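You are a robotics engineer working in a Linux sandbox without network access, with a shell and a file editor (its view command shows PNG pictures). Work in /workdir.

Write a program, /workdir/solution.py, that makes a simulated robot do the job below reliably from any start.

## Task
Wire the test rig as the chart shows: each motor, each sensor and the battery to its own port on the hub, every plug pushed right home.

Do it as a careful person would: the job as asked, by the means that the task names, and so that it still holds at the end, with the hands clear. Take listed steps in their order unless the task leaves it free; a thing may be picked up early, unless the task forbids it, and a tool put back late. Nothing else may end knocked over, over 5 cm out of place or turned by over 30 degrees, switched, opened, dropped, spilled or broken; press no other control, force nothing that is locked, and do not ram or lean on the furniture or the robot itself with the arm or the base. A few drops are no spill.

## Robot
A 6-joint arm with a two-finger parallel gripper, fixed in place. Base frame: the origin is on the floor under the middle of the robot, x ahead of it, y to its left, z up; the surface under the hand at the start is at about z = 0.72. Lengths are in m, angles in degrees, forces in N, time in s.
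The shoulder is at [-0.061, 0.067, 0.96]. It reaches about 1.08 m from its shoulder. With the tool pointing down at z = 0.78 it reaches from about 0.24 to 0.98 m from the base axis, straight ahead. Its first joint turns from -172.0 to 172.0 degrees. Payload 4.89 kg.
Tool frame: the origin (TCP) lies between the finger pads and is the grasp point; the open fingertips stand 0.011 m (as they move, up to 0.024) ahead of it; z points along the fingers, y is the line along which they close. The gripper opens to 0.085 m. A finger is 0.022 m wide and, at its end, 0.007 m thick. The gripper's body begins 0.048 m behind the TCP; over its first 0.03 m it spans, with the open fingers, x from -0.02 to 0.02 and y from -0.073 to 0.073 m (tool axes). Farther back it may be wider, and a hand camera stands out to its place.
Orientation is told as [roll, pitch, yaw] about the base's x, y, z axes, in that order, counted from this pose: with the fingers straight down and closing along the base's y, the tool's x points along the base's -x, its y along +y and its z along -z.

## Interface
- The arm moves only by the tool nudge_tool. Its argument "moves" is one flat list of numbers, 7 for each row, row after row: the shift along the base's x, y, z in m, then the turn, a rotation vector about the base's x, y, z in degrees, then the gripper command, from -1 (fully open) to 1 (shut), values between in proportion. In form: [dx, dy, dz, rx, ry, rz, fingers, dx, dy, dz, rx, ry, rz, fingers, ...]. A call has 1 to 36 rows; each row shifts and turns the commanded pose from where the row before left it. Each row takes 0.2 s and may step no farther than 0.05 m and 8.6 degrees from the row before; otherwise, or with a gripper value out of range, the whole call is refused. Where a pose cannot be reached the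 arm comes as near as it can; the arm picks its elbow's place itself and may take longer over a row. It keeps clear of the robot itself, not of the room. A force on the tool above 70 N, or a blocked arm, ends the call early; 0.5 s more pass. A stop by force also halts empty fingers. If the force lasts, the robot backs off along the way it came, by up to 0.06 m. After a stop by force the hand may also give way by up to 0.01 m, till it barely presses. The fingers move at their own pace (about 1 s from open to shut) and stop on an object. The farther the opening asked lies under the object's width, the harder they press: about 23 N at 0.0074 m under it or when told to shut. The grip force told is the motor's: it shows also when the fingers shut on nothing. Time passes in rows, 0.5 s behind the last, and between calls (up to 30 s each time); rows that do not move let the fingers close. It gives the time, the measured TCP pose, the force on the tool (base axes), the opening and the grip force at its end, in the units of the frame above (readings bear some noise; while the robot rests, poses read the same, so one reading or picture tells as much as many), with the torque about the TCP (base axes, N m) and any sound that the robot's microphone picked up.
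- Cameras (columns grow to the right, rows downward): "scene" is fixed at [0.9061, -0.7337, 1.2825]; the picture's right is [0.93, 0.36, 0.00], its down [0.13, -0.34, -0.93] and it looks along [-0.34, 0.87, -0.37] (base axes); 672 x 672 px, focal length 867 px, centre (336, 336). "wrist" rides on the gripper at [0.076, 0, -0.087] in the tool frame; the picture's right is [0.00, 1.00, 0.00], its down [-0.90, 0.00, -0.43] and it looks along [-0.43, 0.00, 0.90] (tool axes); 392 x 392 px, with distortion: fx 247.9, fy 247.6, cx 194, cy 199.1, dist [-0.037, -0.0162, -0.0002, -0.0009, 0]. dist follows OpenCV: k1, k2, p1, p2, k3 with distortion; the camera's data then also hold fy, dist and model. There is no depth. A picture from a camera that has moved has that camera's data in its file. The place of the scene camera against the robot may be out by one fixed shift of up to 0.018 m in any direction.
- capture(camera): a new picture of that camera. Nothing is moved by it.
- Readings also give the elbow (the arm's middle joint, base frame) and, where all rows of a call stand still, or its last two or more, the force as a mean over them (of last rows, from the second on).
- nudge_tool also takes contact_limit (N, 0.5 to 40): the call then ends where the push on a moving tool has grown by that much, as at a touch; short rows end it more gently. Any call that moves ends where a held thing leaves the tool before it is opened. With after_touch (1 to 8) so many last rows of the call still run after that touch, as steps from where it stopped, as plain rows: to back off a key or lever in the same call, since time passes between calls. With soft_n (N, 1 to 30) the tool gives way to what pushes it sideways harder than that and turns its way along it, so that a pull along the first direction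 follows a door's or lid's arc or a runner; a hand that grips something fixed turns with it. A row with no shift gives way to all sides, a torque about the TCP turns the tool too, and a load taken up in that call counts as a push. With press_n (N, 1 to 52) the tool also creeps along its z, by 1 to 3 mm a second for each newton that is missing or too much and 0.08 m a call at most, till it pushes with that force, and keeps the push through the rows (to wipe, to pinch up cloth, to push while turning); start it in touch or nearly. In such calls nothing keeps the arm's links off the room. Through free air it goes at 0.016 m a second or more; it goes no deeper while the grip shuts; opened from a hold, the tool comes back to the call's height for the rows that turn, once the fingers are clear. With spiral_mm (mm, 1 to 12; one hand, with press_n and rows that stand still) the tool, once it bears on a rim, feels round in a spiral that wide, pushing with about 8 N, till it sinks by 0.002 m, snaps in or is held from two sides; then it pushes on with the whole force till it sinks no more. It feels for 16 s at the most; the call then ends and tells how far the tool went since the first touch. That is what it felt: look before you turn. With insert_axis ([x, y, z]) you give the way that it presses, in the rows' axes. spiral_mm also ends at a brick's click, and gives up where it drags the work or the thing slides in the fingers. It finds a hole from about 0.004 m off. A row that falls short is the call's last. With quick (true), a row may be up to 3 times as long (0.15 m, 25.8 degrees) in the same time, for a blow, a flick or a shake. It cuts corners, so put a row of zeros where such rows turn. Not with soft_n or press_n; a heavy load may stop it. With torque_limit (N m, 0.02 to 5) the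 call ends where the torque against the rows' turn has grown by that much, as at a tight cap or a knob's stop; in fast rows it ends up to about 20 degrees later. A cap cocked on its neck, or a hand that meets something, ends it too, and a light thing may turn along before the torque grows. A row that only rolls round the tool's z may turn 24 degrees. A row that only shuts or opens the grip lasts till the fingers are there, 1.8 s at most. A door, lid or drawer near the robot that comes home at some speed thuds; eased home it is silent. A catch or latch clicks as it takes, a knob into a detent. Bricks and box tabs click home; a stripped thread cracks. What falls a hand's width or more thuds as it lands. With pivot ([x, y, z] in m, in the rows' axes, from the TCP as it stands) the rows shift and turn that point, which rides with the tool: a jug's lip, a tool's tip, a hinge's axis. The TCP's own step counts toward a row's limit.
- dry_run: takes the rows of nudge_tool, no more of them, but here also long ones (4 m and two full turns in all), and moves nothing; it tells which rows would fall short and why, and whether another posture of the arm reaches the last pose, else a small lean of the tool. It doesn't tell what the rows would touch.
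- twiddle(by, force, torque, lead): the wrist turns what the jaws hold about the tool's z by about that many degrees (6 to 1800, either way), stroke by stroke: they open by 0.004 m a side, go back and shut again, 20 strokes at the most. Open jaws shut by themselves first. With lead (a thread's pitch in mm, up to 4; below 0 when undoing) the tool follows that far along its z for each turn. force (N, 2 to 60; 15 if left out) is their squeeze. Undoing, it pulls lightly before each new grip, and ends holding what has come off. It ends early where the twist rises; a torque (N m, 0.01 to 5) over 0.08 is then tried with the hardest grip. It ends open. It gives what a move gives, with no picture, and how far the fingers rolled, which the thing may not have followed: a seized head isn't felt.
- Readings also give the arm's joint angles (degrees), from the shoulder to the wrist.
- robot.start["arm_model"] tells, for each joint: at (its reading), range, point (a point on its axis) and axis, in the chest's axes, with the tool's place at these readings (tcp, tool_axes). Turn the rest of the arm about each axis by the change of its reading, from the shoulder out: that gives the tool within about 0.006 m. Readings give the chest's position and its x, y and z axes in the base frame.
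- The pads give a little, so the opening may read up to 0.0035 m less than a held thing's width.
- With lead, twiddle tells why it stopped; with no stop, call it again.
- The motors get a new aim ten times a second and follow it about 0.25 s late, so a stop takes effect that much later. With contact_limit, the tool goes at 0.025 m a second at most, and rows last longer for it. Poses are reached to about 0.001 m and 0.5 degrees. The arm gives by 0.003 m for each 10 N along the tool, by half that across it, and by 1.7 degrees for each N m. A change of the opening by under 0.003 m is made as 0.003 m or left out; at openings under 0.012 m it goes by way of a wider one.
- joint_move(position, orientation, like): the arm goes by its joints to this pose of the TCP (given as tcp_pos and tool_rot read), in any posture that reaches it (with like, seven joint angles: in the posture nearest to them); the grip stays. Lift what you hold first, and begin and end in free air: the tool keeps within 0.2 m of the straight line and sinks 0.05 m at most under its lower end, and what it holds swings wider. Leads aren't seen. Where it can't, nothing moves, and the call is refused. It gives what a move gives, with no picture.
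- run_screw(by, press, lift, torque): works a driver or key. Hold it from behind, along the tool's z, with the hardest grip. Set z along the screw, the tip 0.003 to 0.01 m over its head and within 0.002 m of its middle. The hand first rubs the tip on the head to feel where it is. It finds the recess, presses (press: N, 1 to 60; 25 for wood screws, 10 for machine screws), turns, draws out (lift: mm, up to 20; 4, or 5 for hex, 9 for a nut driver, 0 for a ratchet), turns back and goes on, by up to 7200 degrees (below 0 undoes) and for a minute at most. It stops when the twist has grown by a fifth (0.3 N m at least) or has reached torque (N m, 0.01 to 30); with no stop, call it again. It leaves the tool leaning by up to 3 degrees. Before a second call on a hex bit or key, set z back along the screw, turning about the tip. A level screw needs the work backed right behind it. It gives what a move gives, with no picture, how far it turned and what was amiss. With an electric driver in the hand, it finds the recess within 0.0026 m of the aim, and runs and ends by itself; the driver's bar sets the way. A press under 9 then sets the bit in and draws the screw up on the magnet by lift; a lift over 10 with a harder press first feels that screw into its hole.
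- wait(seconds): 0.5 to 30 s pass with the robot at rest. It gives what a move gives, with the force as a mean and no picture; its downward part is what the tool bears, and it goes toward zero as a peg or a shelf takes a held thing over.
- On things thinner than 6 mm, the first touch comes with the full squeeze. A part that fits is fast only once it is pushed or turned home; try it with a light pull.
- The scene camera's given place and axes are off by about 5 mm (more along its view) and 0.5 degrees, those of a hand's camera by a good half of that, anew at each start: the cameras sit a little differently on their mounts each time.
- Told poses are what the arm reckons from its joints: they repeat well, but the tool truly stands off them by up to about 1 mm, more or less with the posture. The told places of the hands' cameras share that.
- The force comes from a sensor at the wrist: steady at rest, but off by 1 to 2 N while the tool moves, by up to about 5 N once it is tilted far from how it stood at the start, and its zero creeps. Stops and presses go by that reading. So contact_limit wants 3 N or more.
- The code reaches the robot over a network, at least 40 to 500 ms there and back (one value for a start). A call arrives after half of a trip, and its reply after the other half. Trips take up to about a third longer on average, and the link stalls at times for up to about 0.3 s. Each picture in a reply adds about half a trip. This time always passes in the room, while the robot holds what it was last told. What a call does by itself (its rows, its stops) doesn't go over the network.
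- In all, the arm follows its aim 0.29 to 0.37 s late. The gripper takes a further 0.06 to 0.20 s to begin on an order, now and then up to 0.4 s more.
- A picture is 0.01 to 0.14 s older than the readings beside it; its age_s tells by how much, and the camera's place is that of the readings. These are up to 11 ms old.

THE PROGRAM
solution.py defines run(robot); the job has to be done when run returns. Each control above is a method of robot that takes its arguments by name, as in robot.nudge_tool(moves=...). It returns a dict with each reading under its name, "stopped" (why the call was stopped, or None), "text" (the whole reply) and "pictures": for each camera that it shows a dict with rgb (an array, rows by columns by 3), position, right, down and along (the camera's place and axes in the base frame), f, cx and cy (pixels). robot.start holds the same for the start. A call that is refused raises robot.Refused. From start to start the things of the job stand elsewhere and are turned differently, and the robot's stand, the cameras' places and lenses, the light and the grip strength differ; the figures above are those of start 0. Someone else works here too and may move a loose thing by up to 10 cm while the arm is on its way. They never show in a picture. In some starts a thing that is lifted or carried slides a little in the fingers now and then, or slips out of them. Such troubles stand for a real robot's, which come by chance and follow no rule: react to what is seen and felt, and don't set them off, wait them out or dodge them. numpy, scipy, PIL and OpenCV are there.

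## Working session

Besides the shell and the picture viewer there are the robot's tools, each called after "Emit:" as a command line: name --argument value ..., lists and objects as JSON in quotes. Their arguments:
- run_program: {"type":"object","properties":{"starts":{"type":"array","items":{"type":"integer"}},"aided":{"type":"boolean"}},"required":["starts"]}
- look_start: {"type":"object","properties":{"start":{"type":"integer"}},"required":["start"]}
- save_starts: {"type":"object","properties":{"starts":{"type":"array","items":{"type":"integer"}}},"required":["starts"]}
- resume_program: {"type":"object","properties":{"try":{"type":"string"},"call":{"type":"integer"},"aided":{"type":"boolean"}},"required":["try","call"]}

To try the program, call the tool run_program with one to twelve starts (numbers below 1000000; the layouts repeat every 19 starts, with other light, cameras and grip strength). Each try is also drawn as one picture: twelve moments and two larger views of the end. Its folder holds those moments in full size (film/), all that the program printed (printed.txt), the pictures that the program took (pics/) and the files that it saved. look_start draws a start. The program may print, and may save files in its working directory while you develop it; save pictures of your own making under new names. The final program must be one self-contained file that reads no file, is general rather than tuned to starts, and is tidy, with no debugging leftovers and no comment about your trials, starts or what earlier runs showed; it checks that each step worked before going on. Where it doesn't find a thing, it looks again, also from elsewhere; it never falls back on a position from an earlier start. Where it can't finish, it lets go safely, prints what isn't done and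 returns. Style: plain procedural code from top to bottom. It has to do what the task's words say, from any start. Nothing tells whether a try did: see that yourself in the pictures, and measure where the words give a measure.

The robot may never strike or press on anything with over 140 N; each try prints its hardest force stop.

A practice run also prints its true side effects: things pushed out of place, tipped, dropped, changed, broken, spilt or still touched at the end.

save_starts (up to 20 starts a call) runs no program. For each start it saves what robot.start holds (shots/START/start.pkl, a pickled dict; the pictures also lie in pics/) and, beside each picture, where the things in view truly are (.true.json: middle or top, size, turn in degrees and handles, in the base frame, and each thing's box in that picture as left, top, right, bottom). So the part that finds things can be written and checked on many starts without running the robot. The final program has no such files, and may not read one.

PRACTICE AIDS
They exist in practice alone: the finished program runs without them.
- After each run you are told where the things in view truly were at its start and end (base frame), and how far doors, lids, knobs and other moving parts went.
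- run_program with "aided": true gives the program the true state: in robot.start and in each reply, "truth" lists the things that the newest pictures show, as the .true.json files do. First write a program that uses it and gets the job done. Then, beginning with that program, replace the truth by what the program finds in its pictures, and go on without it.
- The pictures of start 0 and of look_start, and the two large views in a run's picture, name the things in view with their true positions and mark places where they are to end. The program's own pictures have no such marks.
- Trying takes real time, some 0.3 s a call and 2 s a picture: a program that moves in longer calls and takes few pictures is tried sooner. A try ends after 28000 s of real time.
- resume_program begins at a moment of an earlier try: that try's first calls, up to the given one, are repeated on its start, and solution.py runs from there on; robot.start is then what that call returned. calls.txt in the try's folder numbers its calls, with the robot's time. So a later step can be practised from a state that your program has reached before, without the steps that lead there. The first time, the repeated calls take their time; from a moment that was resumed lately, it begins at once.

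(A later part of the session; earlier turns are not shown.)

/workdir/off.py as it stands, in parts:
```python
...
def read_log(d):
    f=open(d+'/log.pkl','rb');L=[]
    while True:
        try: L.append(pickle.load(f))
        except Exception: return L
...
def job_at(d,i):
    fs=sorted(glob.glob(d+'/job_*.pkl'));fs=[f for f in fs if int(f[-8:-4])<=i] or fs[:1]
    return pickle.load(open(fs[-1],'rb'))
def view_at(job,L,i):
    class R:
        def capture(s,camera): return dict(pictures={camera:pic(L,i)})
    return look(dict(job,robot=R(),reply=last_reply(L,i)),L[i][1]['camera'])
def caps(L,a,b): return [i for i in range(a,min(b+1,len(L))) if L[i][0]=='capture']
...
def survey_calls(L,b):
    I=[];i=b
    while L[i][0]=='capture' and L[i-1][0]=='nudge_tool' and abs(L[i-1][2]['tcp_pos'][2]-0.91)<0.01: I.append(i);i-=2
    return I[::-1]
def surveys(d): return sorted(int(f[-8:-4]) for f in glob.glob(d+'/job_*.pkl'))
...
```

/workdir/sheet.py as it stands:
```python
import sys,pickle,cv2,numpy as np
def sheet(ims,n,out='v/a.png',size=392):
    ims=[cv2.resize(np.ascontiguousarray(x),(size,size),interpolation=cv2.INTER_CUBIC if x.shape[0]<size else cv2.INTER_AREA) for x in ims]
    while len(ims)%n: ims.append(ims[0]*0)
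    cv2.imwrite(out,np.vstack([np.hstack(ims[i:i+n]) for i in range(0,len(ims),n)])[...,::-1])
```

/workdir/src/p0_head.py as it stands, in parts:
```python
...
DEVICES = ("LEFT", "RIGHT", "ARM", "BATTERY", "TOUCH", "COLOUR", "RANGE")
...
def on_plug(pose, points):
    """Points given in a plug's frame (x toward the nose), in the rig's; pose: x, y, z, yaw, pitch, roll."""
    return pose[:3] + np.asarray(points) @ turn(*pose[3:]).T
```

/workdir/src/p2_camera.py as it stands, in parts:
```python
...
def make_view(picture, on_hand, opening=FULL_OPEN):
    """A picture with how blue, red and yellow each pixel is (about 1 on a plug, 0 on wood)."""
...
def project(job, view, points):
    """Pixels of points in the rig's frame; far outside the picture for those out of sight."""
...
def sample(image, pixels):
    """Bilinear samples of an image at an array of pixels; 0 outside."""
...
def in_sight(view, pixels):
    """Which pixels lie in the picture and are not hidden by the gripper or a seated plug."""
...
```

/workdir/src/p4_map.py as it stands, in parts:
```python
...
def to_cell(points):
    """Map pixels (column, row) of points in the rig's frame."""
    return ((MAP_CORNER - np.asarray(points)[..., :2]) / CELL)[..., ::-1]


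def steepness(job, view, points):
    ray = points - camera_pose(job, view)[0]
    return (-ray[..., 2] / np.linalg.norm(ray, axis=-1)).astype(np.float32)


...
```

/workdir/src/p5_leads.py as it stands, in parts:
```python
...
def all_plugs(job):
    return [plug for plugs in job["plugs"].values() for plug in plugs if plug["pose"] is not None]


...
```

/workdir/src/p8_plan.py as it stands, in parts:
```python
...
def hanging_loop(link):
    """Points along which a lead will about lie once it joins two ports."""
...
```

View /workdir/v/a.png

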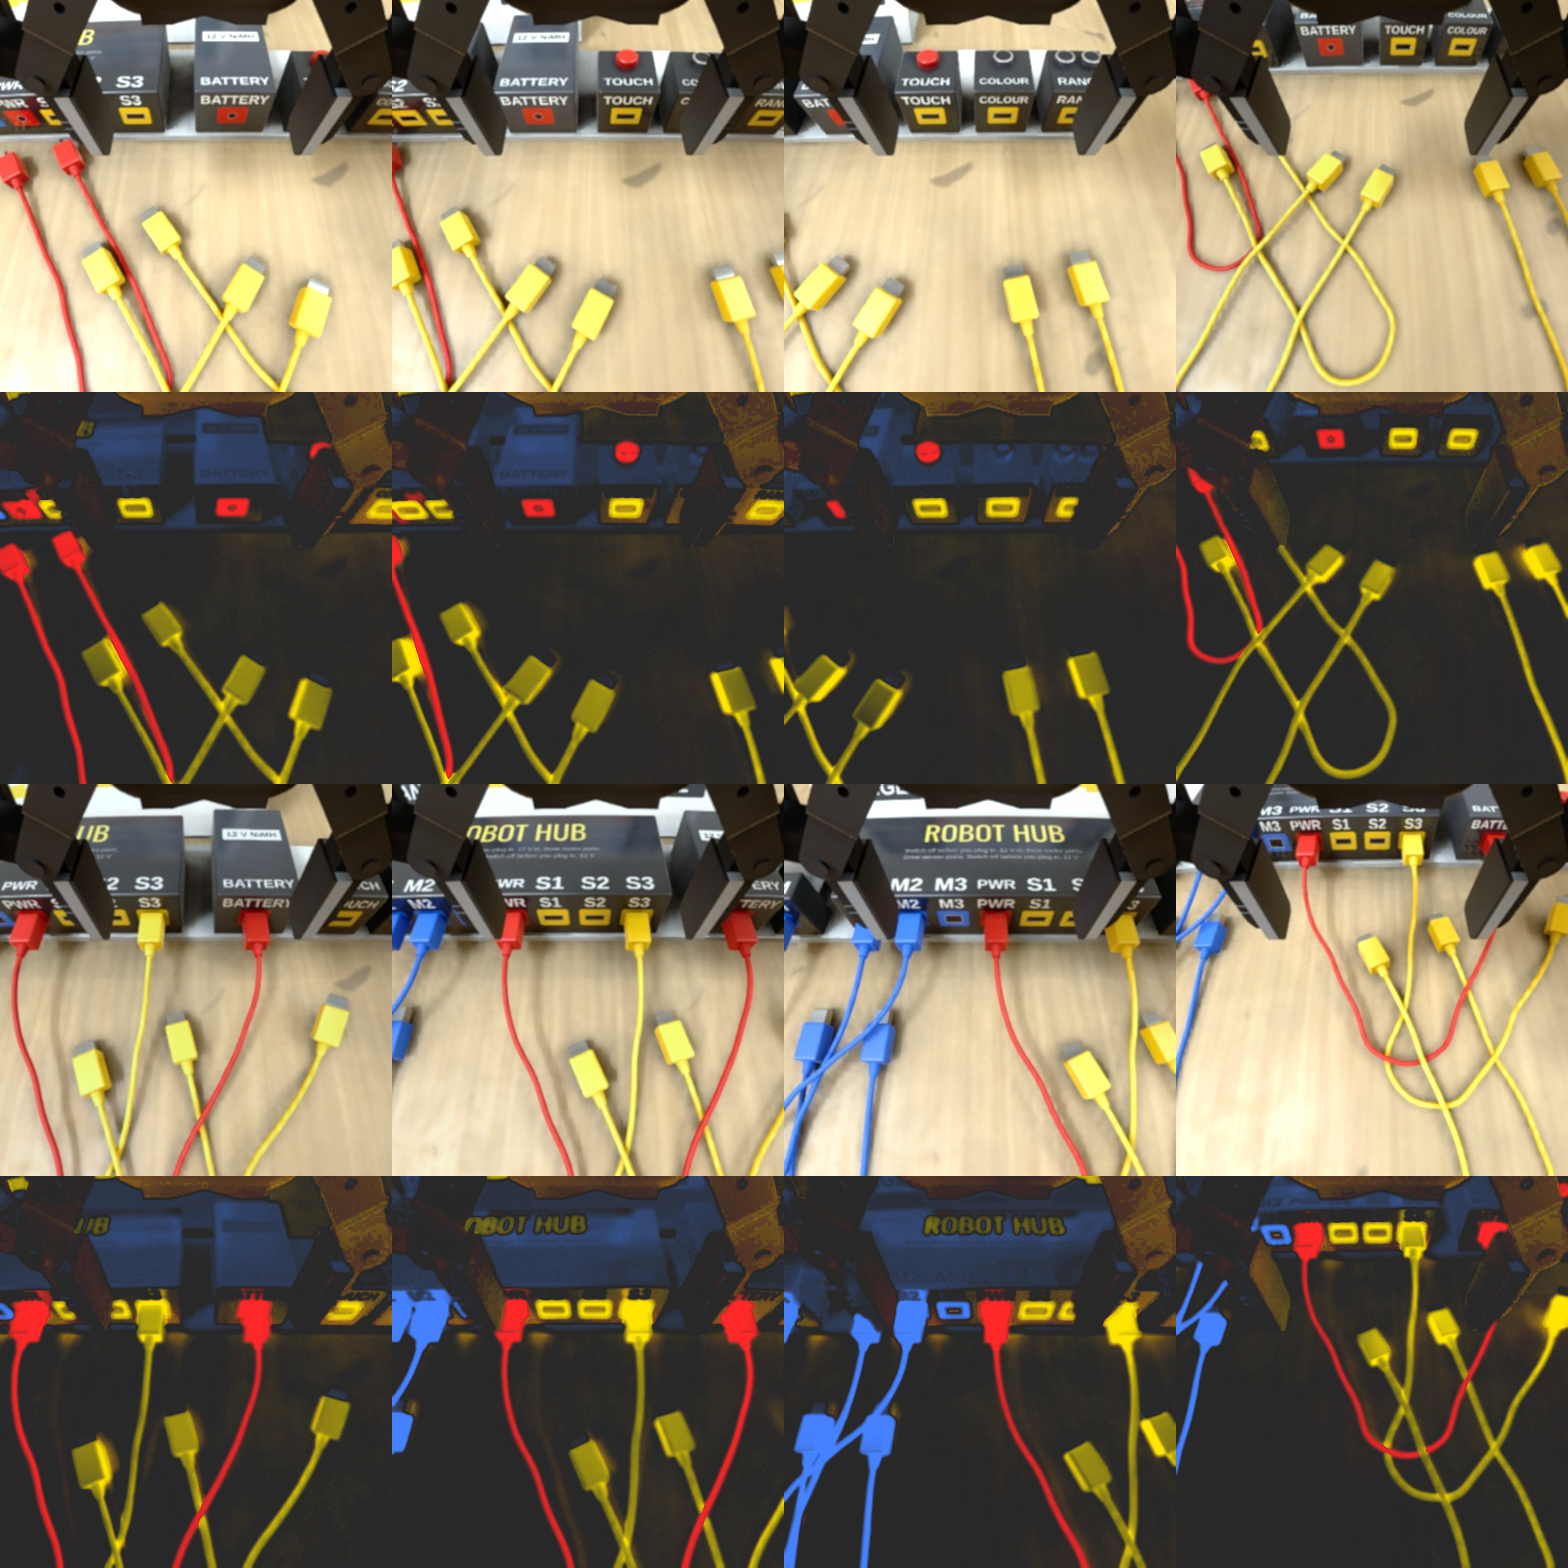

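```bash
cd /workdir; cat > t2.py <<'E'
exec(open('off.py').read())
rows=[];wood=[]
for d in sorted(glob.glob('runs/010_*'))+['runs/009_start2','runs/009_start12','runs/006_start9']:
    L=read_log(d);S=surveys(d)
    if not S: continue
    a=S[0];job=job_at(d,a)
    if 'mount' not in job: continue
    for i in survey_calls(L,a)+caps(L,a+1,a+8):
        v=view_at(job,L,i);rgb=v['smooth'];r,g,b=cv2.split(rgb)
        warmth=(g-b)/(g+15);flush=(r-g)/(r+20);w=(r>45)&(warmth>0.05)&(warmth<0.55)&(flush>0)&(flush<0.33);ww=np.median(warmth[w])
        ground=np.maximum(cv2.morphologyEx(cv2.GaussianBlur(warmth,(0,0),2),cv2.MORPH_OPEN,np.ones((75,75),np.uint8)),ww)
        num=(warmth-ground)*(g+15)
        for p in all_plugs(job):
            px=project(job,v,on_plug(p['pose'],[[0,0,0.0075]]))
            if in_sight(v,px)[0] and steepness(job,v,p['pose'][:3])>0.62:
                rows.append((int(d.split('start')[1]),p['colour'],*sample(rgb,px)[0],sample(num,px)[0],sample(v['tint'],px)[0][p['colour']],ww))
        P=np.random.rand(3000,3)*[0.3,0.85,0]+[-0.33,-0.45,0];C=np.vstack([p['cable'] for p in all_plugs(job)]+[p['pose'][None,:2] for p in all_plugs(job)])
        P=P[np.linalg.norm(P[:,None,:2]-C,axis=2).min(1)>0.028];px=project(job,v,P);px=px[in_sight(v,px)&(steepness(job,v,P)>0.62)]
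        if len(px): wood.append(np.column_stack([np.full(len(px),int(d.split('start')[1])),sample(g,px),sample(num,px)]))
R=np.array(rows);W=np.vstack(wood);np.savez('cache/tints.npz',R=R,W=W)
for lo,hi in ((0,80),(80,120),(120,160),(160,190),(190,210),(210,225),(225,240),(240,256)):
    y=R[(R[:,1]==2)&(R[:,3]>=lo)&(R[:,3]<hi)];w=W[(W[:,1]>=lo)&(W[:,1]<hi)]
    print(lo,hi,len(y),np.percentile(y[:,5],[0,10,50]).round() if len(y) else '',np.percentile(y[:,6],[0,10,50]).round(2) if len(y) else '','wood',len(w),np.percentile(w[:,2],[50,95,99.5]).round(1) if len(w) else '')
for s in np.unique(R[:,0]): print(s,[np.percentile(R[(R[:,0]==s)&(R[:,1]==c),6],[0,20,50]).round(2) for c in range(3)],np.median(R[R[:,0]==s,7]).round(2),np.percentile(W[W[:,0]==s,1],[50,95]).round())
E
python3 t2.py
```

```text
0 80 0   wood 6 [ 3.3 13.7 15.4]
80 120 0   wood 1855 [1.3 4.4 8.5]
120 160 34 [60. 79. 94.] [0.64 0.89 1.08] wood 19037 [0.6 4.2 6.8]
160 190 88 [ 52.  81. 109.] [0.47 0.72 1.03] wood 16343 [0.2 3.9 6.1]
190 210 69 [ 56.  66. 104.] [0.47 0.52 0.84] wood 3880 [-0.5  3.9  5.9]
210 225 25 [ 66.  88. 115.] [0.46 0.62 0.79] wood 2300 [0.4 4.2 6.2]
225 240 26 [ 63.  65. 100.] [0.4  0.44 0.65] wood 1645 [-0.2  3.4  5.6]
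240 256 42 [24. 46. 75.] [0.14 0.28 0.46] wood 995 [-5.6  2.5  6.4]
0.0 [array([1.03, 1.1 , 1.17]), array([0.98, 1.04, 1.08]), array([0.47, 0.7 , 0.83])] 0.24 [159. 176.]
1.0 [array([0.99, 1.17, 1.2 ]), array([0.73, 0.82, 0.96]), array([0.57, 0.9 , 1.06])] 0.24 [148. 168.]
2.0 [array([0.99, 1.17, 1.2 ]), array([0.76, 0.9 , 1.03]), array([0.44, 0.64, 0.89])] 0.18 [178. 206.]
3.0 [array([1.  , 1.19, 1.2 ]), array([0.74, 0.99, 1.01]), array([0.5 , 0.99, 1.04])] 0.19 [162. 179.]
4.0 [array([0.63, 1.  , 1.07]), array([0.91, 0.92, 0.96]), array([0.14, 0.38, 0.47])] 0.18 [222. 253.]
5.0 [array([0.82, 1.11, 1.15]), array([0.79, 0.94, 1.07]), array([0.64, 0.94, 1.06])] 0.25 [125. 145.]
6.0 [array([0.83, 1.01, 1.11]), array([0.96, 1.  , 1.04]), array([0.24, 0.48, 0.65])] 0.17 [186. 231.]
7.0 [array([0.91, 1.17, 1.2 ]), array([0.68, 0.86, 1.  ]), array([0.44, 0.64, 0.88])] 0.2 [173. 189.]
12.0 [array([1.1 , 1.14, 1.19]), array([0.59, 0.69, 0.91]), array([0.47, 0.6 , 0.88])] 0.22 [145. 167.]
15.0 [array([0.89, 1.12, 1.19]), array([1.06, 1.07, 1.12]), array([0.64, 1.  , 1.12])] 0.23 [152. 176.]
```

```bash
cd /workdir; cat > t3.py <<'E'
exec(open('off.py').read())
im=np.full((330,900,3),40,np.uint8);cols={}
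def px(p): return np.round((to_cell(p)-[200,15])*16).astype(np.int32)
for d in sorted(glob.glob('runs/010_*'))+sorted(glob.glob('runs/009_*')):
    done=set()
    for a in surveys(d):
        job=job_at(d,a)
        for p in all_plugs(job):
            if p['port'] in DEVICES and p['mate']['port']==job['chart'][p['port']] and p['port'] not in done and len(p['cable'])>60:
                done.add(p['port']);cols.setdefault(p['port'],[]).append(p['cable'])
ims=[]
for grp in (('ARM','TOUCH'),('RIGHT','BATTERY','RANGE'),('LEFT','COLOUR')):
    o=im.copy()
    for n,c in zip(grp,((90,160,255),(255,220,0),(0,255,120))):
        for w in cols[n]: cv2.polylines(o,[px(w)],False,c,1,cv2.LINE_AA,4)
        cv2.polylines(o,[px(hanging_loop((n,job['chart'][n]))[:60])],False,(255,60,255),2,cv2.LINE_AA,4)
    ims.append(o[:280])
cv2.imwrite('v/a.png',np.vstack(ims)[...,::-1])
E
python3 t3.py
```

```text
Traceback (most recent call last):
  File "/workdir/t3.py", line 16, in <module>
    cv2.polylines(o,[px(hanging_loop((n,job['chart'][n]))[:60])],False,(255,60,255),2,cv2.LINE_AA,4)
                                        ~~~^^^^^^^^^
KeyError: 'chart'
```

```bash
cd /workdir; sed -i "s/^ims=\[\]/ims=[];job=job_at('runs\/010_start0',60)/" t3.py; sed -i "s/if p\['port'\] in DEVICES and/if 'chart' in job and p['port'] in DEVICES and/" t3.py; python3 t3.py && echo ok
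```

```text
ok
```

View /workdir/v/a.png

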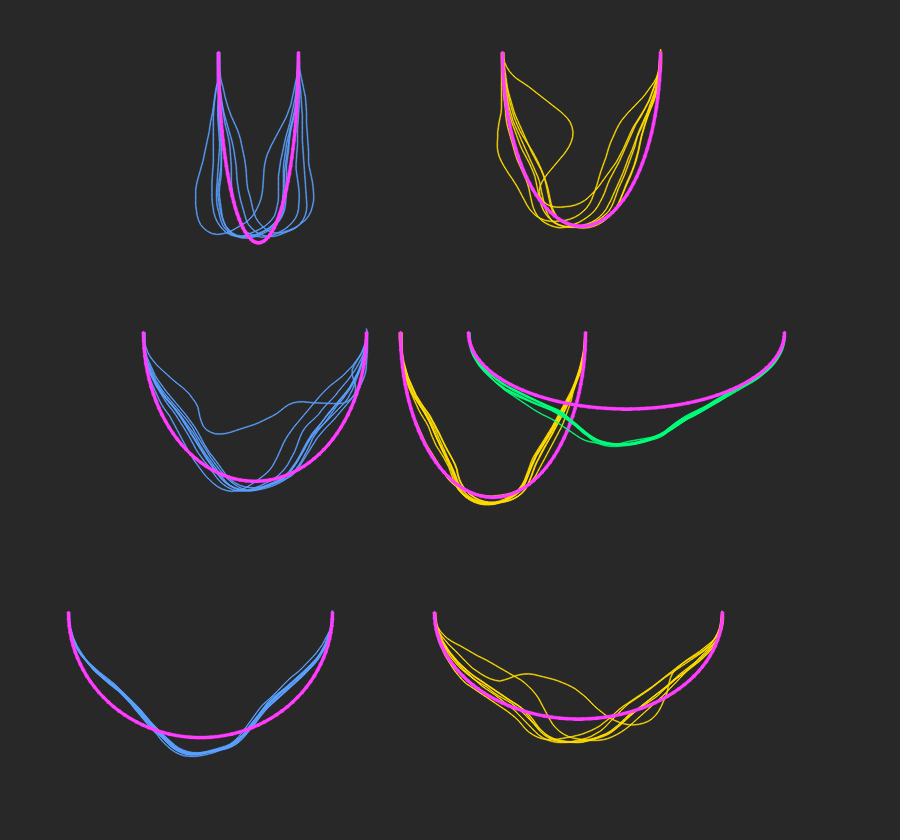

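```bash
cd /workdir; cp -r src src_old3; cat > t4.py <<'E'
exec(open('off.py').read())
ims=[]
for d in sorted(glob.glob('runs/010_*')):
    L=pickle.load(open(d+'/log.pkl','rb'));job=job_at(d,60)
    p=L[2]['pictures']['scene'];v=make_view(dict(p),False)
    x,y=np.mgrid[0.4:-0.5:-0.004,0.9:-0.9:-0.004];P=np.dstack([x,y,0*x]);im=sample(v['rgb'],project(job,v,P)).copy()
    for yy in (0.5,0,-0.5): cv2.line(im,(int((0.9-yy)/0.004),0),(int((0.9-yy)/0.004),225),(0,255,0),1)
    for xx in (0,-0.3): cv2.line(im,(0,int((0.4-xx)/0.004)),(450,int((0.4-xx)/0.004)),(0,255,0),1)
    ims.append(im)
cv2.imwrite('v/a.png',np.vstack([np.hstack(ims[i:i+4]) for i in (0,4)])[...,::-1])
E
python3 t4.py && echo ok
```

```text
ok
```

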